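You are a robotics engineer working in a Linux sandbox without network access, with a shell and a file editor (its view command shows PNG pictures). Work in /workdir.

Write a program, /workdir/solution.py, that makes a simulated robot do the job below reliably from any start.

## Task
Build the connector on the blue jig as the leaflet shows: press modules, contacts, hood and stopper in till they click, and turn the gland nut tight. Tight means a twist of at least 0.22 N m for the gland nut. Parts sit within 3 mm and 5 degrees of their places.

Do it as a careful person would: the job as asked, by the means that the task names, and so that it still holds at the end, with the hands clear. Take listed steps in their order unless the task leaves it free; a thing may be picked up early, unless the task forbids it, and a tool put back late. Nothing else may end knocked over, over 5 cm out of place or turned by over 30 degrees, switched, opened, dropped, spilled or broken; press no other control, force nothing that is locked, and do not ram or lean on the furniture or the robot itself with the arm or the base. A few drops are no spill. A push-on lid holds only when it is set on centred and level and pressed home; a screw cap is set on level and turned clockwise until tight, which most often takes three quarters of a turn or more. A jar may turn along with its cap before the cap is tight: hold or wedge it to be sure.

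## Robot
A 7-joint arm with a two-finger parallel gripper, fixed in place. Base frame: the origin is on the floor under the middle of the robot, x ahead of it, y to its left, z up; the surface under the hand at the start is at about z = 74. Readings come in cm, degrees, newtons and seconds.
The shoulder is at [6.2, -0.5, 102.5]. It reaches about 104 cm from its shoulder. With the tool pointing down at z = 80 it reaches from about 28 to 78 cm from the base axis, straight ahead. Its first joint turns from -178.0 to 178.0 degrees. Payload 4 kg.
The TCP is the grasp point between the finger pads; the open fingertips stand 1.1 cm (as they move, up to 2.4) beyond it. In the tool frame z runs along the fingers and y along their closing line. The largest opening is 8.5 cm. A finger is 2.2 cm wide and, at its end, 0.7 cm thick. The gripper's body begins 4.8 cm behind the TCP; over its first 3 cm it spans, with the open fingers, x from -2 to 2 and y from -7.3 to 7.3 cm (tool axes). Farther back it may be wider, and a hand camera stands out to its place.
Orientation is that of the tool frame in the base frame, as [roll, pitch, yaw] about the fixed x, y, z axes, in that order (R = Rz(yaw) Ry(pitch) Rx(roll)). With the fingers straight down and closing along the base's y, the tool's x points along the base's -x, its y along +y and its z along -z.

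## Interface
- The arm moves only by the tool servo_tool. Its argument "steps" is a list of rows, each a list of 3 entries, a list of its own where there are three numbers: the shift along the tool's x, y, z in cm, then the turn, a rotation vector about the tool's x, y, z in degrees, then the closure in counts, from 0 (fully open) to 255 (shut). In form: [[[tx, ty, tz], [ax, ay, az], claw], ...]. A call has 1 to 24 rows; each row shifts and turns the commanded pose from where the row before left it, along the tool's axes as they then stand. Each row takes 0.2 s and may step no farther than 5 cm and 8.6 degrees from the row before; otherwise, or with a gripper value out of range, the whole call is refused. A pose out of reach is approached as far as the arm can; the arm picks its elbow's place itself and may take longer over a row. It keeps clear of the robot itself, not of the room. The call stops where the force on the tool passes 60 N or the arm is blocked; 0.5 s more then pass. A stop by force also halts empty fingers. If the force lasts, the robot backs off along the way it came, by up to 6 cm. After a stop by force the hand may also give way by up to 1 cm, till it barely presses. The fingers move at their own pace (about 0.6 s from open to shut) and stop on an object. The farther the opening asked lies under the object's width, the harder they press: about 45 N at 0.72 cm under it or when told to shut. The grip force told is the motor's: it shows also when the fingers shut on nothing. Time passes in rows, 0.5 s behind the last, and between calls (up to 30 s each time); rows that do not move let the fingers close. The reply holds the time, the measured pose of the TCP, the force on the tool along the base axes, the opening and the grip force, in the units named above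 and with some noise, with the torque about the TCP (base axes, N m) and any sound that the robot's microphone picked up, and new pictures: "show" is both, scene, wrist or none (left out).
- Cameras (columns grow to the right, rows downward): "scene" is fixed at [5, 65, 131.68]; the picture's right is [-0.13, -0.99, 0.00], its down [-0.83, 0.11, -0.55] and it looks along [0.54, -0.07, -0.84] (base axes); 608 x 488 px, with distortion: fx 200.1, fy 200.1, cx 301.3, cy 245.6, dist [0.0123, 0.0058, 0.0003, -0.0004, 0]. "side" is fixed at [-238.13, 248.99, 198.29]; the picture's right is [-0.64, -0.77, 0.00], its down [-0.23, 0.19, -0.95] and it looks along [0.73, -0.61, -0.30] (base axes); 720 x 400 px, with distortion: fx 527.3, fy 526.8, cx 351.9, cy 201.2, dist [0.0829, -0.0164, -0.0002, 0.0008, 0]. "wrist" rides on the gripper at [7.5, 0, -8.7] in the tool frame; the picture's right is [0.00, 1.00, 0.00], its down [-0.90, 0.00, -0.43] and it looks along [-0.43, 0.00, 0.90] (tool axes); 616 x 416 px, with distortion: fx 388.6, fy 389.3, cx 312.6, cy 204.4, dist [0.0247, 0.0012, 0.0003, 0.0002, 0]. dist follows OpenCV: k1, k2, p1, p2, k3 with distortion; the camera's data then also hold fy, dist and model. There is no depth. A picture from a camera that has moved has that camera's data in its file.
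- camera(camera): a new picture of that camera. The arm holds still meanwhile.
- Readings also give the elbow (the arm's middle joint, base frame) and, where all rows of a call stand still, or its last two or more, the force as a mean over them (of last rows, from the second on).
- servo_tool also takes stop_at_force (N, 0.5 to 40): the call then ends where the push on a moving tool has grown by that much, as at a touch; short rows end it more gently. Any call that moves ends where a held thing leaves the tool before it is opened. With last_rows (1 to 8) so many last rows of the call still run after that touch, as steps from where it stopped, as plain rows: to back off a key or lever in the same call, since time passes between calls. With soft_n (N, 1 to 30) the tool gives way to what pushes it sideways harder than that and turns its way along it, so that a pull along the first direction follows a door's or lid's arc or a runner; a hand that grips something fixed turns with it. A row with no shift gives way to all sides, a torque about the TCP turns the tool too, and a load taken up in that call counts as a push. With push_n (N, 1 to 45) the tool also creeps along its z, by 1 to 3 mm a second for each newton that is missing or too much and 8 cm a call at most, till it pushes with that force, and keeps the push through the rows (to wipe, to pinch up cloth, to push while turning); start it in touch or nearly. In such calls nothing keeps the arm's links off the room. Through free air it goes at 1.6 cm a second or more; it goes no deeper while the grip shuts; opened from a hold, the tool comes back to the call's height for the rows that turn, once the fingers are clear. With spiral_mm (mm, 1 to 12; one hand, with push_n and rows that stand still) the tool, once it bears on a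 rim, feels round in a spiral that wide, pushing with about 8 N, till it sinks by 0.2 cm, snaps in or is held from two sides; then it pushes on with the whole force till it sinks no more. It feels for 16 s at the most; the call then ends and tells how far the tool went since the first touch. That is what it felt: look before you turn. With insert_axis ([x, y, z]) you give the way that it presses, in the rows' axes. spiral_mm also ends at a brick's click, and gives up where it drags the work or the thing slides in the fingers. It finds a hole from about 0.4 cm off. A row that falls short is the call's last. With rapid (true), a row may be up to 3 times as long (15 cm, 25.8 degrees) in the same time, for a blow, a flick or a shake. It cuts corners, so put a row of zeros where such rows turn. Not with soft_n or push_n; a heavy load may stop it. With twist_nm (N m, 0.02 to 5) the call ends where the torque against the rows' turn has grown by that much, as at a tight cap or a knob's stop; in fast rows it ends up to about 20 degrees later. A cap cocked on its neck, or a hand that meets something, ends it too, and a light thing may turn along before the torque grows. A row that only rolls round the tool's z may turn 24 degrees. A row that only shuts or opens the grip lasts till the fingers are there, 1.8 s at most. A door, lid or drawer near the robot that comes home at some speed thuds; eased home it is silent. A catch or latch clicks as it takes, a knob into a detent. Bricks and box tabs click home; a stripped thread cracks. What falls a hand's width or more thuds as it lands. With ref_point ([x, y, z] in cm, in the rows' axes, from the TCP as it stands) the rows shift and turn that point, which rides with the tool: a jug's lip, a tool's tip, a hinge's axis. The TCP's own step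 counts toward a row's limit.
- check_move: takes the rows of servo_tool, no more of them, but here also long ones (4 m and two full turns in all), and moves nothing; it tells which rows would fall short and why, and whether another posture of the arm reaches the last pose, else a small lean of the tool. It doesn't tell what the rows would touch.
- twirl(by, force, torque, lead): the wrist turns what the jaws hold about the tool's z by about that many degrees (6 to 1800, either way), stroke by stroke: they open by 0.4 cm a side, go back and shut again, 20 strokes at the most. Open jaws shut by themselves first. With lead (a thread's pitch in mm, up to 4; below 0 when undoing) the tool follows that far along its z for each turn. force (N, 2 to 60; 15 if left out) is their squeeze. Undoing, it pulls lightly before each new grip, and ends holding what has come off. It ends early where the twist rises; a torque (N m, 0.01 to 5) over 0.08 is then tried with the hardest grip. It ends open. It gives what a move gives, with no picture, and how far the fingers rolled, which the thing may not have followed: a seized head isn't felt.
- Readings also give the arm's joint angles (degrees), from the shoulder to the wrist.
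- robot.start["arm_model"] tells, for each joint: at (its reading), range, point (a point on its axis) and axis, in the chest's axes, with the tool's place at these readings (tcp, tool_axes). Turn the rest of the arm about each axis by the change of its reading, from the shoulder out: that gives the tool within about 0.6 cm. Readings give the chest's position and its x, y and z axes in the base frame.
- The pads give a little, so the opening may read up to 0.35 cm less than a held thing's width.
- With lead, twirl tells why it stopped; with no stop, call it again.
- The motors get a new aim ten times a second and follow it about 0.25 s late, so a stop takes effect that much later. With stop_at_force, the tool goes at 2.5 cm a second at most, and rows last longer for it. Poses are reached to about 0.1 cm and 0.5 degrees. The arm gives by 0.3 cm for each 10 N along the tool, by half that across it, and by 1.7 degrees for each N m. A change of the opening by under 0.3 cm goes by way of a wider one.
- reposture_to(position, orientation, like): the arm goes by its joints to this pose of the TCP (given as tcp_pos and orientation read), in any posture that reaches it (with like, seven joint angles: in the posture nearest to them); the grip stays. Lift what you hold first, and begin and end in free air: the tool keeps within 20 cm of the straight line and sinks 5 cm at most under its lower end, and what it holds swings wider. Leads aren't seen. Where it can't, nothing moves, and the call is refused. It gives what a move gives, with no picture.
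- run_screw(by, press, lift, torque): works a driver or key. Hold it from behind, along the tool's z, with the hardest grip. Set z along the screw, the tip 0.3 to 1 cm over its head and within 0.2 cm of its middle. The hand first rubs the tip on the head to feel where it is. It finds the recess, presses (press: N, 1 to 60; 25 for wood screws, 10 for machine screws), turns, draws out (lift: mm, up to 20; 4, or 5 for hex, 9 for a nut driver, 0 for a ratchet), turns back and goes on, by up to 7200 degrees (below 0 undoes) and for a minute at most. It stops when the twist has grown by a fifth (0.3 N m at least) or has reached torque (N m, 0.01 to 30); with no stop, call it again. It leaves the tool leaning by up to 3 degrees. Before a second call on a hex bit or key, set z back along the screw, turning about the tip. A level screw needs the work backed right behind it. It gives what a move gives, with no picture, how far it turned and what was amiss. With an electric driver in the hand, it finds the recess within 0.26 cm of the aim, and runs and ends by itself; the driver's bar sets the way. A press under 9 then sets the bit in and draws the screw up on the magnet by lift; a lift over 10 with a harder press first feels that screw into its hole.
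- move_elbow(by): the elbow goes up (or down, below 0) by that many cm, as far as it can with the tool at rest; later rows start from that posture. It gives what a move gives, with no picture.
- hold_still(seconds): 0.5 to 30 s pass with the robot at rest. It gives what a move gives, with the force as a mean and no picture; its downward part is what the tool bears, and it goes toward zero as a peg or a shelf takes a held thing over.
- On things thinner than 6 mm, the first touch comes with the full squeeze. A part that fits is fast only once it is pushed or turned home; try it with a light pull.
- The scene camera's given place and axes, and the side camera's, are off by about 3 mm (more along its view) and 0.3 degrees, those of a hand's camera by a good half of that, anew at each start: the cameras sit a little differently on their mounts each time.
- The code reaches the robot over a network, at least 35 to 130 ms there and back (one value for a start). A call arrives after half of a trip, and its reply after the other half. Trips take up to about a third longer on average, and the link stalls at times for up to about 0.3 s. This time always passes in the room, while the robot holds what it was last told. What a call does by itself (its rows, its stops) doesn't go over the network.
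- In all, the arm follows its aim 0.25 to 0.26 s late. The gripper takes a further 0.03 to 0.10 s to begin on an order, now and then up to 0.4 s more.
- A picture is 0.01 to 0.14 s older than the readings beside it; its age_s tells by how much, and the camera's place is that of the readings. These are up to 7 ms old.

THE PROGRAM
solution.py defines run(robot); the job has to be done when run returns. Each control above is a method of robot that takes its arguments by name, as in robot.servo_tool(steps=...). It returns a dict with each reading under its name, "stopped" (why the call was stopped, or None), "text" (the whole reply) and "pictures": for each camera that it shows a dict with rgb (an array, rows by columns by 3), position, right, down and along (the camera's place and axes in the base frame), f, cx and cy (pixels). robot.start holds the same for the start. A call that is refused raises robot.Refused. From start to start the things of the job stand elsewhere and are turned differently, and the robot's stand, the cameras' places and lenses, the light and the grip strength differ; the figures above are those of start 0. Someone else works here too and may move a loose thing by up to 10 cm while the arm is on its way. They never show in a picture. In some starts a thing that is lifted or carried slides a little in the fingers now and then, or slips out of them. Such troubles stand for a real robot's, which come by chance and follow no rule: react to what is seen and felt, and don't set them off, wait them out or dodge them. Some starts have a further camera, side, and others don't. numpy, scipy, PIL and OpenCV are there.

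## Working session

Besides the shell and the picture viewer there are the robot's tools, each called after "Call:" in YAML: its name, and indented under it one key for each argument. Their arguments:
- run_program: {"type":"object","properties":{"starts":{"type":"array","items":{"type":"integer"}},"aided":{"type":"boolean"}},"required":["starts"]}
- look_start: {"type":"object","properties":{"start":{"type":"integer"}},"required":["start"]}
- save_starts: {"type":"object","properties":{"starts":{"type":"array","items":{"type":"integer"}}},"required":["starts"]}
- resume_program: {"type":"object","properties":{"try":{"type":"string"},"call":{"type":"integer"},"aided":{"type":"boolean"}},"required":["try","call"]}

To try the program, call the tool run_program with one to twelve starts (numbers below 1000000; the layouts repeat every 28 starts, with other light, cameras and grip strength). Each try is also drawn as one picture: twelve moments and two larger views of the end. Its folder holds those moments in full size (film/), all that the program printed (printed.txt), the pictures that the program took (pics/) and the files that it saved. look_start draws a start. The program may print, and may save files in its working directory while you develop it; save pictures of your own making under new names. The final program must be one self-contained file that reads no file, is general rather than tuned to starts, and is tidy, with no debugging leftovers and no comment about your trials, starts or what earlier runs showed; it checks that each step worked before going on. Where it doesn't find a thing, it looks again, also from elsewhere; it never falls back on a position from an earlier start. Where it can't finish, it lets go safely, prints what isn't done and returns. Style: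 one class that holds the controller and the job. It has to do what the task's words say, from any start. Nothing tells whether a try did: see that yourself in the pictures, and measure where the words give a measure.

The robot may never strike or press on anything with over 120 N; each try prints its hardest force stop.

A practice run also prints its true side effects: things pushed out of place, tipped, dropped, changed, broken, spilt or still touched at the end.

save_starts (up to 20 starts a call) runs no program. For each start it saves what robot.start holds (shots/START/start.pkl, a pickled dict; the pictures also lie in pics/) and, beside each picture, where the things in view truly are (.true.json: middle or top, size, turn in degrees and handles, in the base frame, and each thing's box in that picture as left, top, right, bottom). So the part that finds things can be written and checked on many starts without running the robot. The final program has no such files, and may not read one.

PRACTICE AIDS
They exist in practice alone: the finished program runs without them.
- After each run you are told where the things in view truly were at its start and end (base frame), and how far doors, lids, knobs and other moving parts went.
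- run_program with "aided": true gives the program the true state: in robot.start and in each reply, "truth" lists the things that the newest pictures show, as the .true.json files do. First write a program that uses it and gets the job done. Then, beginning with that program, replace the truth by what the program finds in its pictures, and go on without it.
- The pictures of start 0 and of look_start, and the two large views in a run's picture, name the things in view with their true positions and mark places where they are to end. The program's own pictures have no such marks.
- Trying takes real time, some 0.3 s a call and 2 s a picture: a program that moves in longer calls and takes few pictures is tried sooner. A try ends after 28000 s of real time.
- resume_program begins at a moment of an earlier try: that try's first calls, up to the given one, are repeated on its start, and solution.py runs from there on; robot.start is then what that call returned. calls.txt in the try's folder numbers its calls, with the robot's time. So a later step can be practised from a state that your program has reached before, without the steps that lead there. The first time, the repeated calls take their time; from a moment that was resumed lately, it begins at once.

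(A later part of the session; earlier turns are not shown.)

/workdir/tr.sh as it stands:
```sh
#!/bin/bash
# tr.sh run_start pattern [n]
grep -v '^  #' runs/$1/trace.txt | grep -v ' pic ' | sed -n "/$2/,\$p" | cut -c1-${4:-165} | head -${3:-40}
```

Call:
run_program:
  starts: [5,33,61,6,17,81,11,15]
  aided: true

```text
start 5: the program ran to its end; ended at 297 s after 110 calls; force stops 0; side effects: none; picture: runs/037_start5/film.png
truly, at the start (base frame, cm): connector jig middle [33.1, 40.3, 75.4], turned -44.0 degrees; connector housing middle [70.3, 20.3, 78.1], turned -32.0 degrees; housing gasket middle [65.7, 13.0, 76.5], turned -32.0 degrees; rubber grommet middle [9.6, 71.4, 78.0], turned -41.0 degrees; orange module middle [20.9, 68.4, 79.0], turned -41.0 degrees; power contact middle [2.8, 63.6, 76.7], turned -41.0 degrees; power contact middle [6.2, 67.5, 76.7], turned -41.0 degrees; white module middle [13.0, 75.3, 79.0], turned -41.0 degrees; power contact middle [6.7, 60.2, 76.7], turned -41.0 degrees; power contact middle [10.1, 64.1, 76.7], turned -41.0 degrees; blue module middle [19.1, 62.2, 79.0], turned 51.0 degrees; power contact middle [10.6, 56.7, 76.7], turned -41.0 degrees; power contact middle [14.0, 60.6, 76.7], turned -41.0 degrees; green module middle [17.0, 71.9, 79.0], turned -41.0 degrees; power contact middle [14.5, 53.3, 76.7], turned -41.0 degrees; power contact middle [17.9, 57.2, 76.7], turned -41.0 degrees
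truly, at the end (base frame, cm): connector jig middle [33.1, 40.3, 75.4], turned -44.0 degrees; connector housing middle [33.1, 40.3, 77.3], turned -44.0 degrees; housing gasket middle [65.7, 13.0, 76.5], turned -32.0 degrees; orange module middle [20.9, 68.4, 79.0], turned -41.0 degrees; white module middle [13.0, 75.3, 79.0], turned -41.0 degrees; blue module middle [19.1, 62.2, 79.0], turned 51.0 degrees; green module middle [17.0, 71.9, 79.0], turned -41.0 degrees; connector hood middle [33.1, 40.3, 82.5], turned 136.0 degrees; gland nut middle [15.5, 66.3, 78.0], turned -41.0 degrees; connector leaflet middle [49.7, 52.0, 87.3], turned -44.0 degrees; connector parts block middle [13.8, 64.3, 75.6], turned -41.0 degrees; connector shell rest middle [70.3, 20.3, 75.1], turned -32.0 degrees
[0, 14] {}
The connector is built.

start 33: the program ran to its end; ended at 300 s after 108 calls; force stops 0; side effects: none; picture: runs/037_start33/film.png
truly, at the start (base frame, cm): connector jig middle [33.1, 40.3, 75.4], turned -44.0 degrees; connector housing middle [70.3, 20.3, 78.1], turned -32.0 degrees; housing gasket middle [65.7, 13.0, 76.5], turned -32.0 degrees; rubber grommet middle [9.6, 71.4, 78.0], turned -41.0 degrees; orange module middle [20.9, 68.4, 79.0], turned -41.0 degrees; power contact middle [2.8, 63.6, 76.7], turned -41.0 degrees; power contact middle [6.2, 67.5, 76.7], turned -41.0 degrees; white module middle [13.0, 75.3, 79.0], turned -41.0 degrees; power contact middle [6.7, 60.2, 76.7], turned -41.0 degrees; power contact middle [10.1, 64.1, 76.7], turned -41.0 degrees; blue module middle [19.1, 62.2, 79.0], turned 51.0 degrees; power contact middle [10.6, 56.7, 76.7], turned -41.0 degrees; power contact middle [14.0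, 60.6, 76.7], turned -41.0 degrees; green module middle [17.0, 71.9, 79.0], turned -41.0 degrees; power contact middle [14.5, 53.3, 76.7], turned -41.0 degrees; power contact middle [17.9, 57.2, 76.7], turned -41.0 degrees
truly, at the end (base frame, cm): connector jig middle [33.1, 40.3, 75.4], turned -44.0 degrees; connector housing middle [33.1, 40.3, 77.3], turned -44.0 degrees; housing gasket middle [65.7, 13.0, 76.5], turned -32.0 degrees; orange module middle [20.9, 68.4, 79.0], turned -41.0 degrees; white module middle [13.0, 75.3, 79.0], turned -41.0 degrees; blue module middle [19.1, 62.2, 79.0], turned 51.0 degrees; green module middle [17.0, 71.9, 79.0], turned -41.0 degrees; connector hood middle [33.1, 40.3, 82.5], turned 136.0 degrees; gland nut middle [15.5, 66.3, 78.0], turned -41.0 degrees; connector leaflet middle [49.7, 52.0, 87.3], turned -44.0 degrees; connector parts block middle [13.8, 64.3, 75.6], turned -41.0 degrees; connector shell rest middle [70.3, 20.3, 75.1], turned -32.0 degrees
[0, 14] {}
The connector is built.

start 61: the program ran to its end; ended at 309 s after 112 calls; force stops 0; side effects: none; picture: runs/037_start61/film.png
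truly, at the start (base frame, cm): connector jig middle [33.1, 40.3, 75.4], turned -44.0 degrees; connector housing middle [70.3, 20.3, 78.1], turned -32.0 degrees; housing gasket middle [65.7, 13.0, 76.5], turned -32.0 degrees; rubber grommet middle [9.6, 71.4, 78.0], turned -41.0 degrees; orange module middle [20.9, 68.4, 79.0], turned -41.0 degrees; power contact middle [2.8, 63.6, 76.7], turned -41.0 degrees; power contact middle [6.2, 67.5, 76.7], turned -41.0 degrees; white module middle [13.0, 75.3, 79.0], turned -41.0 degrees; power contact middle [6.7, 60.2, 76.7], turned -41.0 degrees; power contact middle [10.1, 64.1, 76.7], turned -41.0 degrees; blue module middle [19.1, 62.2, 79.0], turned 51.0 degrees; power contact middle [10.6, 56.7, 76.7], turned -41.0 degrees; power contact middle [14.0, 60.6, 76.7], turned -41.0 degrees; green module middle [17.0, 71.9, 79.0], turned -41.0 degrees; power contact middle [14.5, 53.3, 76.7], turned -41.0 degrees; power contact middle [17.9, 57.2, 76.7], turned -41.0 degrees
truly, at the end (base frame, cm): connector jig middle [33.1, 40.3, 75.4], turned -44.0 degrees; connector housing middle [33.1, 40.3, 77.3], turned -44.0 degrees; housing gasket middle [65.7, 13.0, 76.5], turned -32.0 degrees; orange module middle [20.9, 68.4, 79.0], turned -41.0 degrees; white module middle [13.0, 75.3, 79.0], turned -41.0 degrees; blue module middle [19.1, 62.2, 79.0], turned 51.0 degrees; green module middle [17.0, 71.9, 79.0], turned -41.0 degrees; connector hood middle [33.1, 40.3, 82.5], turned 136.0 degrees; gland nut middle [15.5, 66.3, 78.0], turned -41.0 degrees; connector leaflet middle [49.7, 52.0, 87.3], turned -44.0 degrees; connector parts block middle [13.8, 64.3, 75.6], turned -41.0 degrees; connector shell rest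 middle [70.3, 20.3, 75.1], turned -32.0 degrees
[0, 14] {}
The connector is built.

start 6: the program ran to its end; ended at 301 s after 112 calls; force stops 0; side effects: none; picture: runs/037_start6/film.png
truly, at the start (base frame, cm): connector jig middle [37.3, 32.6, 75.4], turned -140.0 degrees; connector housing middle [49.9, 15.7, 75.9], turned 73.0 degrees; housing gasket middle [69.3, 3.7, 76.5], turned -38.0 degrees; orange module middle [27.6, 56.8, 79.0], turned -47.0 degrees; white module middle [20.5, 64.4, 79.0], turned -47.0 degrees; blue module middle [31.1, 53.0, 79.0], turned -47.0 degrees; green module middle [24.0, 60.6, 79.0], turned -47.0 degrees; connector hood middle [90.2, 14.9, 78.6], turned -97.0 degrees; gland nut middle [22.0, 55.1, 78.0], turned -47.0 degrees; connector shell rest middle [74.6, 10.5, 75.1], turned -38.0 degrees
truly, at the end (base frame, cm): connector jig middle [37.3, 32.6, 75.4], turned -140.0 degrees; connector housing middle [37.2, 32.6, 77.3], turned 40.0 degrees; housing gasket middle [69.3, 3.7, 76.5], turned -38.0 degrees; orange module middle [27.6, 56.8, 79.0], turned -47.0 degrees; white module middle [20.5, 64.4, 79.0], turned -47.0 degrees; blue module middle [31.1, 53.0, 79.0], turned -47.0 degrees; green module middle [24.0, 60.6, 79.0], turned -47.0 degrees; connector hood middle [37.2, 32.6, 82.5], turned 40.0 degrees; gland nut middle [22.0, 55.1, 78.0], turned -47.0 degrees; connector leaflet middle [57.9, 43.7, 87.3], turned -45.0 degrees; connector parts block middle [20.1, 53.3, 75.6], turned -47.0 degrees; connector shell rest middle [74.6, 10.5, 75.1], turned -38.0 degrees
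[0, 14] {}
Trouble: the hood has swung in the fingers
The connector is built.

start 17: the program ran to its end; ended at 205 s after 78 calls; force stops 0; side effects: none; picture: runs/037_start17/film.png
truly, at the start (base frame, cm): connector jig middle [26.4, 26.9, 75.4], turned 113.0 degrees; connector housing middle [65.4, 10.3, 78.1], turned -42.0 degrees; housing gasket middle [59.6, 3.8, 76.5], turned -42.0 degrees; rubber grommet middle [6.8, 58.5, 78.0], turned -43.0 degrees; orange module middle [18.0, 55.3, 79.0], turned -43.0 degrees; power contact middle [-0.3, 50.8, 76.7], turned -43.0 degrees; power contact middle [3.3, 54.7, 76.7], turned -43.0 degrees; white module middle [10.3, 62.3, 79.0], turned -43.0 degrees; power contact middle [3.6, 47.3, 76.7], turned -43.0 degrees; power contact middle [7.1, 51.1, 76.7], turned -43.0 degrees; blue module middle [21.8, 51.7, 79.0], turned -43.0 degrees; power contact middle [7.4, 43.8, 76.7], turned -43.0 degrees; power contact middle [10.9, 47.6, 76.7], turned -43.0 degrees; green module middle [14.1, 58.8, 79.0], turned -43.0 degrees; power contact middle [11.2, 40.3, 76.7], turned -43.0 degrees; power contact middle [14.8, 44.1, 76.7], turned -43.0 degrees
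truly, at the end (base frame, cm): connector jig middle [26.4, 26.9, 75.4], turned 113.0 degrees; connector housing middle [26.4, 26.9, 77.3], turned 113.0 degrees; housing gasket middle [59.6, 3.8, 76.5], turned -42.0 degrees; rubber grommet middle [6.8, 58.5, 78.0], turned -43.0 degrees; orange module middle [18.0, 55.3, 79.0], turned -43.0 degrees; power contact middle [-0.3, 50.8, 76.7], turned -43.0 degrees; power contact middle [3.3, 54.7, 76.7], turned -43.0 degrees; white module middle [10.3, 62.3, 79.0], turned -43.0 degrees; power contact middle [3.6, 47.3, 76.7], turned -43.0 degrees; power contact middle [7.1, 51.1, 76.7], turned -43.0 degrees; blue module middle [21.8, 51.7, 79.0], turned -43.0 degrees; power contact middle [7.4, 43.8, 76.7], turned -43.0 degrees; power contact middle [10.9, 47.6, 76.7], turned -43.0 degrees; green module middle [14.1, 58.8, 79.0], turned -43.0 degrees; power contact middle [11.2, 40.3, 76.7], turned -43.0 degrees; power contact middle [14.8, 44.1, 76.7], turned -43.0 degrees
[0, 14] {}
The connector is built.

start 81: the program ran to its end; ended at 215 s after 81 calls; force stops 0; side effects: none; picture: runs/037_start81/film.png
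truly, at the start (base frame, cm): connector jig middle [31.5, 38.5, 75.4], turned -45.0 degrees; connector housing middle [60.8, 18.5, 78.1], turned -53.0 degrees; housing gasket middle [53.9, 13.3, 76.5], turned -53.0 degrees; rubber grommet middle [8.5, 74.6, 78.0], turned -48.0 degrees; orange module middle [19.4, 70.3, 79.0], turned -48.0 degrees; power contact middle [0.8, 67.7, 76.7], turned -48.0 degrees; power contact middle [4.7, 71.1, 76.7], turned -48.0 degrees; white module middle [12.4, 78.1, 79.0], turned -48.0 degrees; power contact middle [4.3, 63.8, 76.7], turned -48.0 degrees; power contact middle [8.1, 67.3, 76.7], turned -48.0 degrees; blue module middle [22.8, 66.4, 79.0], turned -48.0 degrees; power contact middle [7.7, 59.9, 76.7], turned -48.0 degrees; green module middle [15.9, 74.2, 79.0], turned -48.0 degrees; power contact middle [11.2, 56.0, 76.7], turned -48.0 degrees; power contact middle [15.1, 59.5, 76.7], turned -48.0 degrees; connector hood middle [67.7, 23.6, 80.2], turned -53.0 degrees
truly, at the end (base frame, cm): connector jig middle [31.5, 38.5, 75.4], turned -45.0 degrees; connector housing middle [31.5, 38.5, 77.3], turned -45.0 degrees; housing gasket middle [53.9, 13.3, 76.5], turned -53.0 degrees; orange module middle [19.4, 70.3, 79.0], turned -48.0 degrees; white module middle [12.4, 78.1, 79.0], turned -48.0 degrees; blue module middle [22.8, 66.4, 79.0], turned -48.0 degrees; green module middle [15.9, 74.2, 79.0], turned -48.0 degrees; connector hood middle [31.5, 38.5, 82.5], turned 135.0 degrees; gland nut middle [13.7, 68.8, 78.0], turned -48.0 degrees; gland stopper middle [20.0, 32.3, 75.3], turned 40.0 degrees; connector leaflet middle [43.9, 51.1, 87.3], turned -45.0 degrees; connector shell rest middle [60.8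, 18.5, 75.1], turned -53.0 degrees; connector parts block middle [11.8, 67.1, 75.6], turned -48.0 degrees
[0, 14] {}
The connector is built.

start 11: the program ran to its end; ended at 200 s after 79 calls; force stops 0; side effects: none; picture: runs/037_start11/film.png
truly, at the start (base frame, cm): connector jig middle [31.5, 38.5, 75.4], turned -45.0 degrees; connector housing middle [59.2, 15.6, 78.1], turned -54.0 degrees; housing gasket middle [52.3, 10.5, 76.5], turned -54.0 degrees; rubber grommet middle [6.2, 74.9, 78.0], turned -43.0 degrees; orange module middle [17.3, 71.6, 79.0], turned -43.0 degrees; power contact middle [-0.9, 67.3, 76.7], turned -43.0 degrees; power contact middle [2.6, 71.1, 76.7], turned -43.0 degrees; white module middle [9.7, 78.7, 79.0], turned -43.0 degrees; power contact middle [2.9, 63.7, 76.7], turned -43.0 degrees; power contact middle [6.4, 67.5, 76.7], turned -43.0 degrees; blue module middle [15.6, 65.9, 79.0], turned -107.0 degrees; power contact middle [6.7, 60.2, 76.7], turned -43.0 degrees; power contact middle [10.2, 64.0, 76.7], turned -43.0 degrees; green module middle [13.5, 75.2, 79.0], turned -43.0 degrees; power contact middle [10.5, 56.7, 76.7], turned -43.0 degrees; power contact middle [14.1, 60.5, 76.7], turned -43.0 degrees
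truly, at the end (base frame, cm): connector jig middle [31.5, 38.6, 75.4], turned -45.0 degrees; connector housing middle [31.5, 38.6, 77.3], turned -45.0 degrees; housing gasket middle [52.3, 10.5, 76.5], turned -54.0 degrees; rubber grommet middle [6.2, 74.9, 78.0], turned -43.0 degrees; orange module middle [17.3, 71.6, 79.0], turned -43.0 degrees; power contact middle [-0.9, 67.3, 76.7], turned -43.0 degrees; power contact middle [2.6, 71.1, 76.7], turned -43.0 degrees; white module middle [9.7, 78.7, 79.0], turned -43.0 degrees; power contact middle [2.9, 63.7, 76.7], turned -43.0 degrees; power contact middle [6.4, 67.5, 76.7], turned -43.0 degrees; blue module middle [15.6, 65.9, 79.0], turned -107.0 degrees; power contact middle [6.7, 60.2, 76.7], turned -43.0 degrees; power contact middle [10.2, 64.0, 76.7], turned -43.0 degrees; green module middle [13.5, 75.2, 79.0], turned -43.0 degrees; power contact middle [10.5, 56.7, 76.7], turned -43.0 degrees; power contact middle [14.1, 60.5, 76.7], turned -43.0 degrees
[0, 14] {}
The connector is built.

start 15: the program ran to its end; ended at 217 s after 81 calls; force stops 0; side effects: none; picture: runs/037_start15/film.png
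truly, at the start (base frame, cm): connector jig middle [28.5, 34.4, 75.4], turned -60.0 degrees; connector housing middle [61.0, 18.6, 78.1], turned -36.0 degrees; housing gasket middle [55.9, 11.7, 76.5], turned -36.0 degrees; orange module middle [16.6, 65.9, 79.0], turned -45.0 degrees; white module middle [9.2, 73.3, 79.0], turned -45.0 degrees; blue module middle [20.2, 62.2, 79.0], turned -45.0 degrees; green module middle [12.9, 69.6, 79.0], turned -45.0 degrees; connector hood middle [74.5, 30.7, 78.5], turned -64.0 degrees; gland nut middle [11.0, 64.1, 78.0], turned -45.0 degrees; connector shell rest middle [61.0, 18.6, 75.1], turned -36.0 degrees; connector leaflet middle [43.8, 50.8, 87.3], turned -45.0 degrees
truly, at the end (base frame, cm): connector jig middle [28.5, 34.4, 75.4], turned -60.0 degrees; connector housing middle [28.5, 34.5, 77.3], turned -60.0 degrees; housing gasket middle [55.9, 11.7, 76.5], turned -36.0 degrees; orange module middle [16.6, 65.9, 79.0], turned -45.0 degrees; white module middle [9.2, 73.3, 79.0], turned -45.0 degrees; blue module middle [20.2, 62.2, 79.0], turned -45.0 degrees; green module middle [12.9, 69.6, 79.0], turned -45.0 degrees; connector hood middle [28.5, 34.5, 82.5], turned 120.0 degrees; gland nut middle [11.0, 64.1, 78.0], turned -45.0 degrees; connector leaflet middle [43.8, 50.8, 87.3], turned -45.0 degrees; connector shell rest middle [61.0, 18.6, 75.1], turned -36.0 degrees; connector parts block middle [9.2, 62.2, 75.6], turned -45.0 degrees
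[0, 14] {}
The connector is built.
```

```bash
cd /workdir && for r in 037_start6 035_start62 033_start6; do echo $r; sed -n '/CK hood/,$p' runs/$r/trace.txt | grep -v ' pic ' | cut -c1-200 | sed -n 4,18p; done; for r in 037_start5 037_start33 037_start61; do ./tr.sh $r 'CK hood' 7; done
```

```text
037_start6
  #53 servo 15  p[85.19, 11.87, 95.56] f[-0.6, 0.1, 0.0] tq-0.02 w8.51 j3 -3.7 j7 40.9   
 find hood True 0.88 [90.18 14.92 78.65] err [-0.02  0.02  0.05] yaw 0.0 tilt 14.3/15
 plan hood (2.5, 6.5) yaw 90 lean 45 roll 0 tight 0 slant 31 cost 10.14 cpu 1
  #55 servo 9  p[90.27, 14.98, 89.9] f[-0.4, 0.8, 0.5] tq-0.03 w3.83 j3 17.4 j7 -19.6   
 track hood True m0.92 s0.68 [-0.05 -0.   -0.12 -0.01  0.6  -0.18] [90.18 14.91 78.52] err [-0.02  0.01 -0.08] yaw -0.1 tilt 14.9/15
  #57 servo 8 {'stop_at_force': 8} p[90.27, 14.99, 85.99] f[-0.3, 0.0, -0.5] tq-0.06 w3.83 j3 17.5 j7 -20.1   
  #58 servo 7 {'stop_at_force': 6} p[90.31, 14.94, 83.53] f[0.0, 0.2, 0.3] tq0.02 w3.83 j3 17.4 j7 -20.3   
  #59 servo 1  p[90.32, 14.94, 83.6] f[-0.9, -0.5, 0.4] tq0.02 w2.44 j3 17.4 j7 -20.3   
  #60 servo 3  p[90.31, 14.87, 87.13] f[1.0, -0.4, -2.3] tq0.02 w2.44 j3 17.3 j7 -19.9   
  #61 servo 24  p[39.82, 21.77, 91.44] f[0.7, -0.1, -2.6] tq-0.02 w2.44 j3 -32.2 j7 90.8   
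  #62 servo 10  p[38.09, 31.92, 92.21] f[-0.5, -0.1, -2.9] tq0.01 w2.44 j3 -43.8 j7 111.4   
  #63 move_ 0 {'by': 4.427707292443387} p[38.06, 31.92, 92.26] f[0.5, -0.3, -3.1] tq0.01 w2.44 j3 -19.5 j7 126.6   
 hold m0.34 s0.72 [ 0.   -0.01 -0.23 -0.9   0.85 -0.28] moved [0. 0. 0.] -0.0 [36.49 33.77 87.64] err [-0.01 -0.03  0.04] yaw 0.2 tilt 23.2/23
 TROUBLE the hood has swung in the fingers
  #65 servo 6  p[38.05, 31.92, 97.09] f[0.2, -0.3, -2.7] tq0.02 w2.44 j3 -20.3 j7 122.3   
035_start62
  #384 servo 15  p[85.57, 11.79, 95.84] f[0.1, 0.3, 0.0] tq0.01 w8.52 j3 14.1 j7 46.4   
 find hood True 0.91 [90.16 14.93 78.65] err [-0.04  0.03  0.05] yaw -0.1 tilt 14.3/15
 plan hood (2.5, 6.5) yaw 90 lean 45 roll 0 tight 0 slant 31 cost 10.14 cpu 1
  #386 servo 9  p[90.08, 14.92, 89.84] f[-0.3, 0.2, -0.4] tq0.03 w3.9 j3 33.0 j7 -15.5   
 track hood True m0.92 s0.68 [-0.06  0.01 -0.14 -0.1   0.49 -0.12] [90.14 14.94 78.49] err [-0.06  0.04 -0.11] yaw -0.2 tilt 14.8/15
  #388 servo 8 {'stop_at_force': 8} p[90.24, 14.9, 85.89] f[0.5, 0.4, 0.4] tq-0.04 w3.9 j3 35.9 j7 -14.8   
  #389 servo 7 {'stop_at_force': 6} p[90.23, 14.9, 83.69] f[0.0, 0.7, 0.1] tq-0.01 w3.9 j3 35.4 j7 -14.6   
  #390 servo 1  p[90.22, 14.92, 83.74] f[0.5, 0.7, -0.2] tq0.04 w2.42 j3 35.4 j7 -14.6   
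  #391 servo 3  p[90.18, 14.9, 87.16] f[0.4, 0.0, -2.0] tq0.0 w2.42 j3 35.5 j7 -15.1   
  #392 servo 24  p[42.28, 21.21, 97.38] f[-0.3, 0.7, -2.1] tq-0.02 w2.42 j3 -1.0 j7 94.9   
  #393 servo 11  p[38.09, 31.77, 94.49] f[0.8, -0.3, -2.4] tq0.02 w2.42 j3 -12.4 j7 128.3   
 hold m0.85 s0.58 [-0.01 -0.   -0.05  0.23  1.75 -0.04] moved [ 0.16 -0.02  0.11] 1.7 [37.21 32.76 89.48] err [ 0.01 -0.04 -0.02] yaw 0.0 tilt 2.0/0
  #395 servo 5  p[44.13, 36.88, 95.41] f[-0.3, 0.5, -3.1] tq-0.01 w2.42 j3 -12.2 j7 119.8   
 track jig True m0.92 s0.03 [ 0.02 -0.09  0.    0.    0.   -0.42] [37.27 32.57 75.4 ] err [-0.03 -0.03  0.  ] yaw 0.2 tilt 0.0/0
  #397 servo 5  p[38.05, 31.63, 94.49] f[-0.6, 0.2, -2.2] tq0.02 w2.42 j3 -13.8 j7 127.6   
033_start6
  #53 servo 15  p[85.29, 11.82, 95.3] f[-1.0, -0.1, 0.2] tq-0.01 w8.51 j3 -3.1 j7 41.0   
 find hood True 0.90 [90.16 14.94 78.66] err [-0.04  0.04  0.06] yaw 0.1 tilt 14.3/15
 plan hood (2.5, 6.5) yaw 90 lean 45 roll 0 tight 0 slant 31 cost 10.14 cpu 1
  #55 servo 9  p[89.8, 15.11, 90.08] f[0.7, -0.5, 0.2] tq-0.01 w3.86 j3 18.2 j7 -19.3   
 track hood True m0.92 s0.69 [ 0.    0.02 -0.12 -0.15  0.56 -0.24] [90.2  14.97 78.54] err [-0.    0.07 -0.06] yaw -0.1 tilt 14.9/15
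  #57 servo 9 {'stop_at_force': 8} p[89.83, 14.97, 85.82] f[-0.6, -0.4, -0.5] tq-0.01 w3.86 j3 18.2 j7 -20.0   
  #58 servo 6 {'stop_at_force': 6} p[89.81, 15.1, 83.89] f[-0.3, 0.4, -0.3] tq0.01 w3.86 j3 18.1 j7 -20.2   
  #59 servo 1  p[89.92, 15.02, 83.99] f[0.7, 0.2, 1.2] tq0.05 w2.45 j3 18.1 j7 -20.1   
  #60 servo 3  p[89.81, 14.96, 87.45] f[-0.1, -0.3, -2.8] tq0.02 w2.45 j3 18.0 j7 -19.8   
  #61 servo 24  p[39.89, 21.25, 91.44] f[0.5, -0.1, -2.4] tq-0.01 w2.45 j3 -31.1 j7 91.8   
  #62 servo 10  p[38.28, 31.32, 92.16] f[-0.7, 0.3, -3.6] tq0.01 w2.45 j3 -42.6 j7 112.5   
  #63 move_ 0 {'by': 4.341698088483497} p[38.29, 31.27, 92.17] f[-0.2, -0.2, -2.6] tq-0.01 w2.45 j3 -18.4 j7 127.4   
 hold m0.28 s0.75 [ 0.02  0.    0.   -0.91  0.39  0.28] moved [ 1.24 -0.06  1.04] 12.4 [36.65 33.16 87.14] err [ 0.05 -0.04  0.04] yaw 0.6 tilt 12.2/14
  #65 servo 4  p[32.24, 26.02, 93.25] f[0.6, 0.2, -2.9] tq-0.02 w2.45 j3 -19.9 j7 133.9   
 track jig True m0.90 s0.18 [ 0.17 -0.02  0.    0.    0.    0.  ] [37.39 32.59 75.41] err [ 0.09 -0.01  0.01] yaw 0.5 tilt 0.0/0
== CK hood call 48 t=132.6 cpu=51
 find hood True 0.87 [83.73 31.01 78.44] err [ 0.03  0.01 -0.06] yaw -0.4 tilt 13.2/13
 plan hood (2.5, 6.5) yaw 270 lean -45 roll 0 tight 0 slant 32 cost 22.69 cpu 3
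 track hood True m0.87 s0.64 [-0.03 -0.15 -0.01 -0.71 -0.02  0.25] [83.7  30.91 78.42] err [ 0.   -0.09 -0.08] yaw -0.2 tilt 13.7/13
 hold m0.97 s0.72 [ 0.01  0.01  0.02 -0.12 -0.86  0.11] moved [-0.07  0.03  0.1 ] -0.9 [45.89 23.93 81.47] err [ 0.09  0.03 -0.03] yaw -0.3 tilt 0.7/0
 put down hood [45.85 23.76 78.11] err [ 0.05 -0.04  0.11] yaw 0.5 tilt 0.8/0
 find hood True 0.84 [45.81 23.75 77.97] err [ 0.01 -0.05 -0.03] yaw 0.6 tilt 0.0/0
== CK hood call 49 t=138.7 cpu=47
 find hood True 0.93 [83.7  31.   78.48] err [-0.1   0.   -0.02] yaw -0.6 tilt 13.6/13
 plan hood (2.5, 6.5) yaw 285 lean -45 roll 0 tight 0 slant 32 cost 22.49 cpu 2
 track hood True m0.92 s0.68 [ 0.03 -0.07 -0.12  0.51 -0.48  0.9 ] [83.68 30.91 78.37] err [-0.12 -0.09 -0.13] yaw 0.3 tilt 12.9/13
 hold m0.95 s0.63 [ 0.1  -0.01 -0.06  0.54 -0.46  0.35] moved [ 0.06 -0.03 -0.01] -0.5 [49.99 21.46 81.15] err [ 0.19 -0.04 -0.05] yaw 0.1 tilt 0.5/1
 put down hood [49.86 21.03 78.02] err [ 0.16 -0.07  0.02] yaw 0.6 tilt 0.2/0
 find hood True 0.86 [49.67 21.02 78.02] err [-0.03 -0.08  0.02] yaw 0.2 tilt 0.0/0
== CK hood call 51 t=142.3 cpu=52
 find hood True 0.90 [83.72 30.98 78.43] err [ 0.02 -0.02 -0.07] yaw -0.6 tilt 13.4/13
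 plan hood (2.5, 6.5) yaw 270 lean -45 roll 0 tight 0 slant 32 cost 22.74 cpu 2
 track hood True m0.92 s0.63 [-0.05 -0.08 -0.01 -0.4   0.2   0.56] [83.68 30.93 78.42] err [-0.02 -0.07 -0.08] yaw -0.1 tilt 13.8/13
 hold m0.98 s0.72 [ 0.03 -0.02 -0.08  0.21 -1.39  0.15] moved [-0.11 -0.03  0.06] -1.4 [49.74 21.36 81.5 ] err [ 0.14 -0.04  0.  ] yaw -0.4 tilt 1.3/1
 put down hood [49.51 21.33 78.06] err [ 0.11 -0.07  0.06] yaw -0.4 tilt 1.8/0
 find hood True 0.87 [49.39 21.37 77.98] err [-0.01 -0.03 -0.02] yaw -0.5 tilt 0.0/0
```

```bash
cd /workdir && sed -n 30,400p src/p1_see.py
```

```text
    def eye(self, view):
        return view.tool @ self.mount

    def project(self, view, points, eye=None):
        picture = view.picture
        local = carry(inverse(self.eye(view) if eye is None else eye), points)
        depth = np.maximum(local[..., 2], 0.5)
        x, y = np.clip(local[..., 0] / depth, -3, 3), np.clip(local[..., 1] / depth, -3, 3)
        k1, k2, p1, p2 = picture.get("dist", np.zeros(4))[:4]
        r2 = x * x + y * y
        scale = 1 + (k1 + k2 * np.minimum(r2, 1.5)) * np.minimum(r2, 1.5)
        u = x * scale + 2 * p1 * x * y + p2 * (r2 + 2 * x * x)
        v = y * scale + p1 * (r2 + 2 * y * y) + 2 * p2 * x * y
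        return np.stack([picture["f"] * u + picture["cx"], picture.get("fy", picture["f"]) * v + picture["cy"]], -1)

    def free_mask(self, view, bodies):
        """The pixels that these bodies, given as (pose, prisms), leave free."""
        mask = np.ones(view.picture["rgb"].shape[:2], np.uint8)
        for pose, prisms in bodies:
            for prism in prisms:
                pixels = self.project(view, carry(pose, hull(prism)))
                cv2.fillConvexPoly(mask, cv2.convexHull(np.round(pixels).astype(np.int32)), 0)
        return cv2.erode(mask, np.ones((5, 5)), borderValue=0) > 0

    def shade(self, view, colour, level=None):
        """The pixels of a colour."""
        if colour not in view.shades:
            smooth = cv2.GaussianBlur(view.image, (0, 0), 0.6)
            hue, saturation, value = cv2.split(cv2.cvtColor((smooth * self.balance).astype(np.float32),
                                                            cv2.COLOR_RGB2HSV))
            channels = (np.where(hue > 320, hue - 360, hue), saturation, value / (level or view.level))
            ranges = SHADES[colour][:2] if level else SHADES[colour]
            inside = [(channel >= low) & (channel <= high) for channel, (low, high) in zip(channels, ranges)]
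            view.shades[colour] = np.all(inside, axis=0) & view.past_fingers
        return view.shades[colour]

    @staticmethod
    def lookup(image, pixels):
        """The nearest pixels' values; zero outside the picture's margin for masks."""
        columns = np.clip(np.rint(pixels[..., 0]).astype(int), 0, image.shape[1] - 1)
        rows = np.clip(np.rint(pixels[..., 1]).astype(int), 0, image.shape[0] - 1)
        return image[rows, columns]

    # ---------------------------------------------------------------- fitting

    def bodies(self, without=()):
        return [(thing.pose, thing.kind.solids) for name, thing in self.things.items() if name not in without]

    @staticmethod
    def gap(bodies, points, reach=6.0):
        """The distance of each point from the nearest body, up to reach."""
        least = np.full(points.shape[:-1], reach)
        flat = points.reshape(-1, 3)
        for pose, prisms in bodies:
            local = carry(inverse(pose), flat)
            low, high = local.min(0) - reach, local.max(0) + reach
            for p in prisms:
                if (p.x + p.a > low[0] and p.x - p.a < high[0] and p.y + p.b > low[1] and p.y - p.b < high[1]
                        and p.z1 > low[2] and p.z0 < high[2]):
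                    least = np.minimum(least, distance(p, local).reshape(least.shape))
        return least

    def in_sight(self, view, points, bodies, mask):
        rays = unit(self.eye(view)[:3, 3] - points)
        steps = np.r_[0.12, np.arange(0.3, 4, 0.3), np.arange(4, 10, 0.6), 11, 13, 16, 20]
        steps = steps[steps < np.linalg.norm(self.eye(view)[:3, 3] - points, axis=1).min()]
        hidden = self.gap(bodies, points[:, None] + steps[:, None] * rays[:, None], 0.1).min(1) < -0.04
        return ~hidden & self.lookup(mask, self.project(view, points))

    def contour(self, view, kind, pose):
        """What of a thing's outlines faces the camera: points, tangents, outward normals, dark side."""
        eye = carry(inverse(pose), self.eye(view)[:3, 3])
        rows = []
        for prism, side, dark, bevel in kind.outlines:
            rim, normals = border(prism, 0.5)
            normals = normals * side
            near = np.sum((eye - rim) * normals, 1) > 0
            for end, z, rounding in ((1, prism.z1, bevel), (-1, prism.z0, 0)):
                points = rim - rounding * normals + (z - rounding) * UP
                tangents = np.cross(UP, normals)
                outward = unit(np.cross(tangents, eye - points))
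                outward *= np.sign(np.sum(outward * (normals + end * UP), 1))[:, None]
                edge = np.c_[points + rounding * outward, tangents, outward, np.full(len(rim), dark * side)]
                rows.append(edge[near != (end * (eye[2] - z) > 0)])
            toward = (eye - (prism.x, prism.y, 0)) * (1, 1, 0)
            if side > 0 and prism.z1 - prism.z0 > 1 and near.any():
                for sign in (-1, 1):
                    edge = np.zeros(3)
                    for _ in range(3):
                        normal = sign * unit(np.cross(UP, toward - edge))
                        edge = np.sign(normal) * (prism.a - prism.r, prism.b - prism.r, 0) + prism.r * normal
                    for z in np.arange(prism.z0 + 0.3, prism.z1 - 0.2 - bevel, 0.4):
                        rows.append(np.r_[edge + (prism.x, prism.y, z), UP, normal, dark][None])
        rows = np.concatenate(rows)
        return carry(pose, rows[:, :3]), rows[:, 3:6] @ pose[:3, :3].T, rows[:, 6:9] @ pose[:3, :3].T, rows[:, 9]

    def edges(self, view, parts, others, span, mask):
        """Seeks the edges of parts, given as (kind, pose), within span pixels of where they are expected."""
        points, tangents, outward, dark = map(np.concatenate, zip(*(self.contour(view, *part) for part in parts)))
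        bodies = others + [(pose, kind.solids) for kind, pose in parts]
        seen = (self.in_sight(view, points + 0.06 * outward, bodies, mask)
                & self.in_sight(view, points - 0.1 * outward, others, mask))
        share = seen.mean()
        if not seen.any():
            return None
        points, tangents, outward, dark = points[seen], tangents[seen], outward[seen], dark[seen]
        pixels = self.project(view, points)
        along = unit(self.project(view, points + 0.01 * tangents) - pixels)
        across = along[:, ::-1] * (1, -1)
        across *= np.sign(np.sum(across * (self.project(view, points + 0.01 * outward) - pixels), 1))[:, None]
        offsets = np.arange(-span - 1, span + 1.01, 0.25)
        profile = 0
        for slide in (-1, 0, 1):
            at = ((pixels + slide * along)[:, None] + offsets[:, None] * across[:, None]).astype(np.float32)
            profile = profile + cv2.remap(view.image, at[..., 0], at[..., 1], cv2.INTER_LINEAR,
                                          borderMode=cv2.BORDER_REPLICATE) / 3
        change = (profile[:, 6:] - profile[:, :-6]) * 180 / view.level
        offsets = offsets[3:-3]
        strength = np.where(dark[:, None] == 0, np.linalg.norm(change, axis=2), dark[:, None] * change.sum(2) / 1.73)
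        left, middle, right = strength[:, :-2], strength[:, 1:-1], strength[:, 2:]
        peaks = np.where((middle >= left) & (middle >= right) & (middle > 5), middle, 0)
        best = np.argmax(np.sqrt(peaks) * np.exp(-0.5 * (offsets[1:-1] / span) ** 2), 1)
        pick = np.arange(len(best)), best
        bend = np.minimum(left[pick] - 2 * middle[pick] + right[pick], -1e-6)
        offset = offsets[1:-1][best] + 0.25 * np.clip((left[pick] - right[pick]) / (2 * bend), -1, 1)
        return SimpleNamespace(view=view, points=points, across=across, found=pixels + offset[:, None] * across,
                               weight=np.minimum(peaks[pick] / 20, 1), offset=offset, share=share)

    def fit(self, views, parts, spread, others, spans=(8, 5, 3, 2), tolerance=0.08, in_hand=False, mount_spread=None,
            frame=None):
        """Moves parts, given as (kind, pose), as one body onto the edges in the views.

        spread: how far the body may be off in each of the six directions of frame (by default the first
        part's pose). With mount_spread, the camera's place on the hand is corrected too.
        Returns the motion, the share of the visible outline that matches, and its count of points and its share.
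        """
        frame = parts[0][1] if frame is None else frame
        spread = np.r_[spread, np.zeros(6) if mount_spread is None else mount_spread]
        free = np.nonzero(spread)[0]
        state, mount = np.zeros(12), self.mount
        slack = {id(view): max(1.0, tolerance * self.scale(view, frame)) for view in views}

        def motion(values):
            return frame @ nudge(values[:6]) @ inverse(frame)

        def misses(values, back):
            return np.concatenate([np.sum(e.across * (self.project(
                e.view, carry(motion(values) @ back, e.points), e.view.tool @ mount @ nudge(values[6:])) - e.found), 1)
                for e in found])

        for span in (*spans, None):
            moved = [(kind, motion(state) @ pose) for kind, pose in parts]
            found = [self.edges(view, moved, others, span or round(slack[id(view)]) + 1.5,
                                view.past_fingers if in_hand else view.free) for view in views]
            found = [e for e in found if e]
            if not found:
                return SimpleNamespace(motion=np.eye(4), match=0.0, count=0, share=0.0, change=state[:6])
            weight = np.concatenate([e.weight for e in found])
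            back = inverse(motion(state))
            for _ in range(4 if span and len(free) else 0):
                miss = misses(state, back)
                slopes = np.stack([misses(state + 0.01 * np.eye(12)[i], back) - miss for i in free], 1) * 100
                trust = weight / (1 + (miss / max(0.5, span / 4)) ** 2)
                prior = 1 / spread[free] ** 2
                state[free] -= np.linalg.solve(slopes.T @ (trust[:, None] * slopes) + np.diag(prior),
                                               slopes.T @ (trust * miss) + prior * state[free])
            self.mount = mount @ nudge(state[6:])
        close = np.concatenate([np.abs(e.offset) < slack[id(e.view)] for e in found])
        return SimpleNamespace(motion=motion(state), match=np.mean(close * np.minimum(2 * weight, 1)), count=len(close),
                               share=max(e.share for e in found), change=state[:6])

    def scale(self, view, pose):
        """Pixels per cm at a pose."""
        return view.picture["f"] / apart(self.eye(view), pose)

    def colour_share(self, views, kind, pose, others):
        """The share of a thing's visible spots that have its colour."""
        spots = carry(pose, kind.spots if is_upright(pose) or kind.colour == "paper" else flanks(kind))
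        hits = [self.lookup(self.shade(view, kind.colour), self.project(view, spots))
                [self.in_sight(view, spots, others + [(pose, kind.solids)], view.free)] for view in views]
        hits = np.concatenate(hits)
        return min(hits.mean() / (GOLD_SHARE if kind.colour == "gold" else 1), 1) if len(hits) else 0.0

    # ---------------------------------------------------------------- finding

    def flattened(self, views, masks, kind, points):
        """Maps over a level grid of points: in how many views each is in sight, has the kind's colour,
        and lies on an edge, the last for four directions."""
        maps = np.zeros((6, *points.shape[:2]), np.float32)
        for view, mask in zip(views, masks):
            pixels = self.project(view, points).astype(np.float32)
            seen = cv2.remap(np.uint8(mask), pixels, None, cv2.INTER_NEAREST)
            if seen.any():
                flat = cv2.remap(view.image, pixels, None, cv2.INTER_LINEAR) / np.float32(0.25 * view.level)
                maps[0] += seen
                maps[1] += seen * cv2.remap(np.uint8(self.shade(view, kind.colour)), pixels, None, cv2.INTER_NEAREST)
                for k, way in enumerate(np.array([(1, 0), (1, 1), (0, 1), (-1, 1)])):
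                    change = np.roll(flat, way, (0, 1)) - np.roll(flat, -way, (0, 1))
                    maps[2 + k] += seen * np.minimum(np.sqrt(np.einsum("ijk,ijk->ij", change, change)), 1)
        return maps

    def guesses(self, views, masks, kind, turns, low, high, count):
        """The best few poses for a kind, by its colour and top outlines, between two corners on the table."""
        rims = [(*border(o.prism, 1.5), o.prism.z1) for o in kind.outlines[:5]
                if o.prism.z1 >= kind.spots[0, 2] - 1.5]
        rim = np.concatenate([points + (0, 0, z) for points, _, z in rims])
        normals = np.concatenate([normals for _, normals, _ in rims])
        margin = int(np.linalg.norm(np.r_[rim, kind.spots][:, :2], axis=1).max() / kind.step) + 2
        rows, columns = np.maximum((high - low)[:2] // kind.step, 1).astype(int)
        cells = np.mgrid[-margin:rows + margin, -margin:columns + margin, 0:1][..., 0].transpose(1, 2, 0)
        layers = {}

        def share(points, channels):
            hits, tries = np.zeros((2, rows, columns), np.float32)
            for (i, j), z, channel in zip(np.rint(points[:, :2] / kind.step).astype(int) + margin,
                                          points[:, 2].round(1), channels):
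                if z not in layers:
                    sheet = carry(self.table, low + cells * kind.step + z * UP)
                    layers[z] = self.flattened(views, masks, kind, sheet)
                tries += layers[z][0, i:i + rows, j:j + columns]
                hits += layers[z][channel, i:i + rows, j:j + columns]
            return hits / np.maximum(tries + 0.15 * len(points), 0.8 * len(points))

        score, which = np.zeros((rows, columns), np.float32), np.zeros((rows, columns), int)
        for index, pose in enumerate(turns):
            ways = np.rint(heading(pose[:3, :3] @ normals.T) / 45).astype(int) % 4
            new = share(carry(pose, kind.spots), [1] * len(kind.spots)) * share(carry(pose, rim), 2 + ways)
            which[new > score] = index
            score = np.maximum(score, new)
        best = []
        while len(best) < count and score.max() > 0.08:
            i, j = np.unravel_index(score.argmax(), score.shape)
            best.append((score[i, j], self.table @ shift(*low + np.array([i, j, 0]) * kind.step) @ turns[which[i, j]]))
            score[max(i - 5, 0):i + 6, max(j - 5, 0):j + 6] = 0
        return best

    def floor(self, name, points, reach=0.0):
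        """The height over the table of the highest stand within reach of each point."""
        heights = np.zeros(points.shape[:-1])
        for stand in {"block", "rest", "jig"} & set(self.things) - {name}:
            local = carry(inverse(self.things[stand].pose), points) * (1, 1, 0) + UP
            for prism in self.things[stand].kind.solids:
                heights = np.maximum(heights, prism.z1 * (distance(prism._replace(z0=0, z1=2), local) < reach))
        return heights

    def known_parts(self, name):
        """All that is known but this thing, with the assembly part by part, as (kind, pose), the lowest first."""
        parts = [(other, thing.pose) for other, thing in self.things.items() if other != name]
        parts += [(other, self.things["jig"].pose @ shift(*seat)) for other, seat in self.fitted if name != "jig"]
        return sorted(((KINDS[sort_of(other)], pose) for other, pose in parts), key=lambda part: part[1][2, 3])

    def candidates(self, views, name, low, high, fallen):
        """Rough poses for a thing that rests level between two corners on the table, with their scores."""
        kind = self.kinds[sort_of(name)]
        rivals = [(pose, other.solids) for other, pose in self.known_parts(name)
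                  if other.colour in lookalikes(kind.colour) or kind.colour == "wood"]
        masks = [view.free & self.free_mask(view, rivals) for view in views]
        lies = [(np.eye(4), kind, kind.levels)]
        if fallen:
            area = carry(self.table, grid(*(np.arange(a, b, 1.0) for a, b in zip(low, high)), 0))
            levels, counts = np.unique(self.floor(name, area), return_counts=True)
            levels = {0, *levels[counts > 14]}
            lies = [(np.eye(4), kind, levels | set(kind.levels)), (*toppled(kind), levels)][:1 + (name != "gasket")]
        found = []
        for lie, look, levels in lies:
            step = np.degrees(1.5 * kind.step / np.linalg.norm(look.spots[:, :2], axis=1).max())
            turns = [turn(z=yaw) for yaw in np.arange(0, look.period or 1, step)]
            if name == "leaflet":
                turns = [turn(z=yaw) @ turn(x=SHEET_SLOPE) for yaw in range(-120, -59, 2)]
            for level in levels:
                for rough, pose in self.guesses(views, masks, look, turns, np.r_[low, level], np.r_[high, level], 3):
                    stands = abs(self.floor(name, pose[:3, 3], 3.5 * is_big(kind)) - level) < 0.8
                    found.append((rough * (1.0 if stands else 0.7), pose @ lie))
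        return sorted(found, key=lambda guess: -guess[0])[:8 if fallen else 4]

    def evidence(self, view, name):
        """A map of a picture: 1 for a part's colour where nothing known accounts for it, below 0 for other colours."""
        colour = KINDS[sort_of(name)].colour
        alike = np.zeros(view.free.shape)
        for other, pose in self.known_parts(name):
            alike[~self.free_mask(view, [(pose, other.solids)])] = other.colour in lookalikes(colour)
        return np.float32(view.free * np.where(self.shade(view, colour), 1 - alike, -0.4))

    def tumbled(self, views, name, low, high):
        """Rough poses for a small part that may lie any way on anything, by its silhouettes, with their scores."""
        kind, maps = KINDS[sort_of(name)], [self.evidence(view, name) for view in views]
        spans = [np.arange(a, b, 0.4) for a, b in zip((*low, 0.4), (*high, top(self.kinds["jig"]) + 7))]
        points = carry(self.table, np.stack(np.meshgrid(*spans), -1).reshape(-1, 3))
        middle, size = shift(*points.mean(0)), max(prism.a for prism in kind.solids)
        density = sum(self.lookup(cv2.GaussianBlur(shown, (0, 0), 0.5 * size * self.scale(view, middle)) * view.free,
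                                  self.project(view, points)) for view, shown in zip(views, maps))
        points, density = points[density > 0.25], density[density > 0.25]
        if not len(points):
            return []
        density[self.gap(self.room + self.bodies([name]), points) > 0.7 * top(kind)] = 0
        density[self.gap(self.room + self.bodies([name, "jig"]), points) < -0.3] = 0
        found = []
        for _ in range(4):
            if density.max() > 0:
                point = points[density.argmax()]
                found += self.silhouettes(views, maps, kind, point)
                density[np.linalg.norm(points - point, axis=1) < top(kind)] = 0
        return sorted(found, key=lambda guess: -guess[0])[:8]

    def silhouettes(self, views, maps, kind, point):
        """The few poses of a kind near a point whose silhouettes best cover the evidence, with their scores."""
        line = np.linspace(-0.4, 0.4, 13) * top(kind)
        places = point + np.concatenate([grid(line, line, z) for z in line])
        poses, hulls = attitudes(kind), [hull(prism) for prism in kind.solids]
        scores = np.zeros((len(poses), len(places)))
        for view, shown in zip(views, maps):
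            middle, scale = self.project(view, point), self.scale(view, shift(*point))
            if self.lookup(view.free, middle):
                half = int(0.5 * scale * top(kind)) + 2
                patch = cv2.getRectSubPix(shown, (8 * half, 8 * half), tuple(middle))
                patch = cv2.resize(patch, None, fx=0.5, fy=0.5, interpolation=cv2.INTER_AREA) / scale ** 2
                pixels = (self.project(view, places) - middle) / 2 + half
                for score, pose in zip(scores, poses):
                    shape = np.zeros((2 * half, 2 * half), np.float32)
                    for points in hulls:
                        drawn = (self.project(view, point + carry(pose, points)) - middle) / 2 + half - 0.5
                        cv2.fillConvexPoly(shape, cv2.convexHull(np.int32(16 * drawn)), 1, shift=4)
                    score += self.lookup(cv2.matchTemplate(np.float32(patch), shape, cv2.TM_CCORR), pixels)
        best = []
        for k in np.argsort(-scores.max(1)):
            pose = shift(*places[scores[k].argmax()]) @ poses[k]
            likeness = [np.abs(np.diag(pose[:3, :3].T @ other[:3, :3]))[0 if kind.period else 2:] for _, other in best]
            if len(best) < 4 and scores[k].max() > 0 and all(cosines.min() < 0.9 for cosines in likeness):
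                best.append((scores[k].max(), pose))
        return best

    def find(self, views, name, around=None, radius=120.0, fallen=False):
        """Seeks a thing in views, all over the table or round a point, and notes it down if it is there."""
        kind, others = self.kinds[sort_of(name)], self.bodies([name])
        middle = np.zeros(2) if around is None else carry(inverse(self.table), around)[:2]
        bounds = np.maximum(middle - radius, -self.table_size / 2), np.minimum(middle + radius, self.table_size / 2)
        guesses = self.candidates(views, name, *bounds, fallen and is_big(kind))
        if fallen and not is_big(kind):
            guesses = self.tumbled(views, name, *bounds) + [(0, pose) for _, pose in guesses[:2]]
        best = None
        for rough, pose in guesses:
            if best and rough < 0.6 * guesses[0][0] and best.score > (0.75 if fallen else 0.5):
                break
            near = self.showing(views, kind, pose)
            pose, match = (self.refine_fallen if fallen else self.refine)(near, name, pose, others)
            score = match * self.colour_share(near, kind, pose, others) if near else 0
            merit = score if fallen else score ** 2 * rough
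            if score > 0.4 and (not best or merit > best.merit):
                best = SimpleNamespace(kind=kind, pose=pose, score=score, merit=merit)
        if best:
            along = self.things[name].pose[:3, 0] if name in self.things else -self.table[:3, 1]
            if kind.period == 180 and best.pose[:3, 0] @ along < 0:
                best.pose = best.pose @ turn(z=180)
            self.things[name] = best
        return bool(best)

    def showing(self, views, kind, pose):
        """The views that take in a good part of a thing."""
        spots = carry(pose, kind.spots)
        return [view for view in views if self.lookup(view.free, self.project(view, spots)).mean() > 0.3]

    def refine(self, views, name, pose, others):
        """Fits a thing that stands level; housing and hood may also lean on something."""
        kind = self.kinds[sort_of(name)]
        spread = (1, 1, 0, 0, 0, 10 if kind.period or not is_upright(pose) else 0)
        spans, tolerance = ((8, 5, 3, 2), 0.1) if kind.step < 0.5 else ((13, 8, 5, 4), 0.5 * kind.step)
        result = self.fit(views, [(kind, pose)], spread, others, spans, tolerance, frame=shift(*pose[:3, 3]))
        if name in ("housing", "hood") and len(views) > 1:
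            leaning = self.fit(views, [(kind, pose)], (1, 1, 1, 8, 8, 10), others, (13, 10, 8, 6, 4, 3, 2), tolerance)
            if leaning.match > result.match + 0.04 and np.linalg.norm(leaning.change[3:5]) > 1.5:
```

```bash
cd /workdir && sed -n '400,$p' src/p1_see.py; head -8 src/p1_see.py; cat chk.py; wc lib.py; python -m pyflakes lib.py 2>&1 | head
```

```text
            if leaning.match > result.match + 0.04 and np.linalg.norm(leaning.change[3:5]) > 1.5:
                result = leaning
        return result.motion @ pose, result.match

    def laid_flat(self, kind, pose, others):
        """A pose tipped onto the part's nearest face, and moved up or down onto what is close under it."""
        up, middle = pose[2, :3], carry(pose, UP * top(kind) / 2)
        face = up * (np.abs(up) == np.abs(up).max()) if kind.period or abs(up[2]) > 0.7 else up * (1, 1, 0)
        axis = np.cross(pose[:3, :3] @ unit(face), UP)
        pose = shift(*middle) @ turn(*unit(axis) * np.degrees(np.arcsin(np.linalg.norm(axis)))) @ shift(*-middle) @ pose
        rises = np.arange(-1.2, 1.2, 0.04)
        clear = self.gap(self.room + others, carry(pose, skin(kind)) + rises[:, None, None] * UP).min(1) > 0
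        return shift(z=rises[clear.argmax()]) @ pose if clear.argmax() else pose

    def refine_fallen(self, views, name, pose, others):
        """Fits a part that may lie flat or lean on something, either end up. It has to rest on something."""
        kind = self.kinds[sort_of(name)]
        to_middle, points = shift(z=top(kind) / 2), np.r_[skin(kind), flanks(kind)]

        def settle(start, spread=(1, 1, 1, 15, 15, 15), spans=(13, 10, 8, 5, 3, 2)):
            result = self.fit(views, [(kind, start)], spread, others, spans, 0.1, frame=start @ to_middle)
            result.pose = result.motion @ start
            return result

        def likelihood(fitted):
            floats = self.gap(self.room + others, carry(fitted, points)).min() > 0.4
            inner = carry(fitted, points[points[:, 2] > (0.7 * top(kind) if fitted[2, 2] > 0.98 else -1)])
            hollow = ["jig"] * (not is_big(kind) and len(self.fitted) > 0)
            sunk = min(self.gap(self.bodies([name, *hollow]), inner).min(),
                       self.gap(self.room, carry(fitted, points)).min()) < -0.4
            return 0.55 if floats or sunk else 1.0

        fits = [self.refine(views, name, pose if is_big(kind) else self.laid_flat(kind, pose, others), others)]
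        across, middle = unit(np.cross(UP, pose[:3, 2]) + 0.01 * pose[:3, 0]), (pose @ to_middle)[:3, 3]
        for tilt in (0, 25, -25)[:(len(views) > 1) * (3 if is_big(kind) else 1)]:
            start = shift(*middle) @ turn(*tilt * across) @ shift(*-middle) @ pose
            start[2, 3] += carry(pose, points)[:, 2].min() - carry(start, points)[:, 2].min()
            result = settle(start)
            fits.append((result.pose, result.match - 0.06))
        pose, match = max(fits, key=lambda fit: fit[1] * likelihood(fit[0]))
        if name in ("gasket", "grommet"):  # they have no upper end
            pose = pose @ shift(z=top(kind)) @ turn(x=180) if pose[2, 2] < 0 else pose
        elif len(views) > 1:
            head = kind.solids[0]
            flips = (top(kind), head.z0 + head.z1)[:1 + (name == "stopper")]
            ends = [settle(start, (0.2, 0.2, 0.2, 1, 1, 1), (4, 3, 2))
                    for start in (pose, *(pose @ shift(z=z) @ turn(x=180) for z in flips))]
            best = max(ends, key=lambda end: end.count * (end.match * likelihood(end.pose) - 0.35))
            if best is not ends[0]:
                pose, match = best.pose, best.match - 0.04
        return pose, match * likelihood(pose)

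    # ---------------------------------------------------------------- pictures

    def snap(self):
        """A picture from the wrist, with what is needed to measure in it."""
        picture = self.robot.camera(camera="wrist")["pictures"]["wrist"]
        return self.view_of(picture)

    def view_of(self, picture):
import sys,glob,pickle,re,numpy as np
for d in sorted(glob.glob(f'runs/{sys.argv[1]}_*')):
    L=pickle.load(open(d+'/log.pkl','rb'))['log']; T=open(d+'/trace.txt').read()
    best=None
    for l in L:
        if l['tag'].split()[0] in('hood',):
            t=l['truth']; j=[x for x in t if x['name']=='connector jig']
            if not j: continue
            j=j[0]; a=np.radians(j['yaw']); R=np.array([[np.cos(a),np.sin(a)],[-np.sin(a),np.cos(a)]])
            c=[(*(R@(np.array(x['centre'][:2])-j['centre'][:2])),x['centre'][2],x['tilt']) for x in t if 'contact' in x['name'] and x['centre'][2]>79]
            if best is None or len(c)>len(best): best=c
    c=np.array(best or [[0,0,0,0]])
    ex=np.abs(np.abs(np.abs(c[:,0])-3.09)-1.545).max(); ey=np.abs(np.abs(c[:,1])-0.9).max()
    snaps=len(re.findall(r'snap|\bclick\b',"\n".join(x for x in T.split('\n') if x.startswith('  #'))))
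    tw=[re.search(r'tq(\S+)',x).group(1)+('S' if 'torque' in x else '-') for x in T.split('\n') if "'twist_nm': 0.3" in x]
    print(d[5:],'contacts seen',len(best or []),'z',c[:,2].min(),c[:,2].max(),'exy %.2f %.2f'%(ex,ey),'tilt',c[:,3].max(),'snaps',snaps,'twists',tw,'spirals',T.count('spiral_mm'),'troubles',T.count('TROUBLE')-1)
 1766 11459 97029 lib.py
python3.13: No module named pyflakes
```

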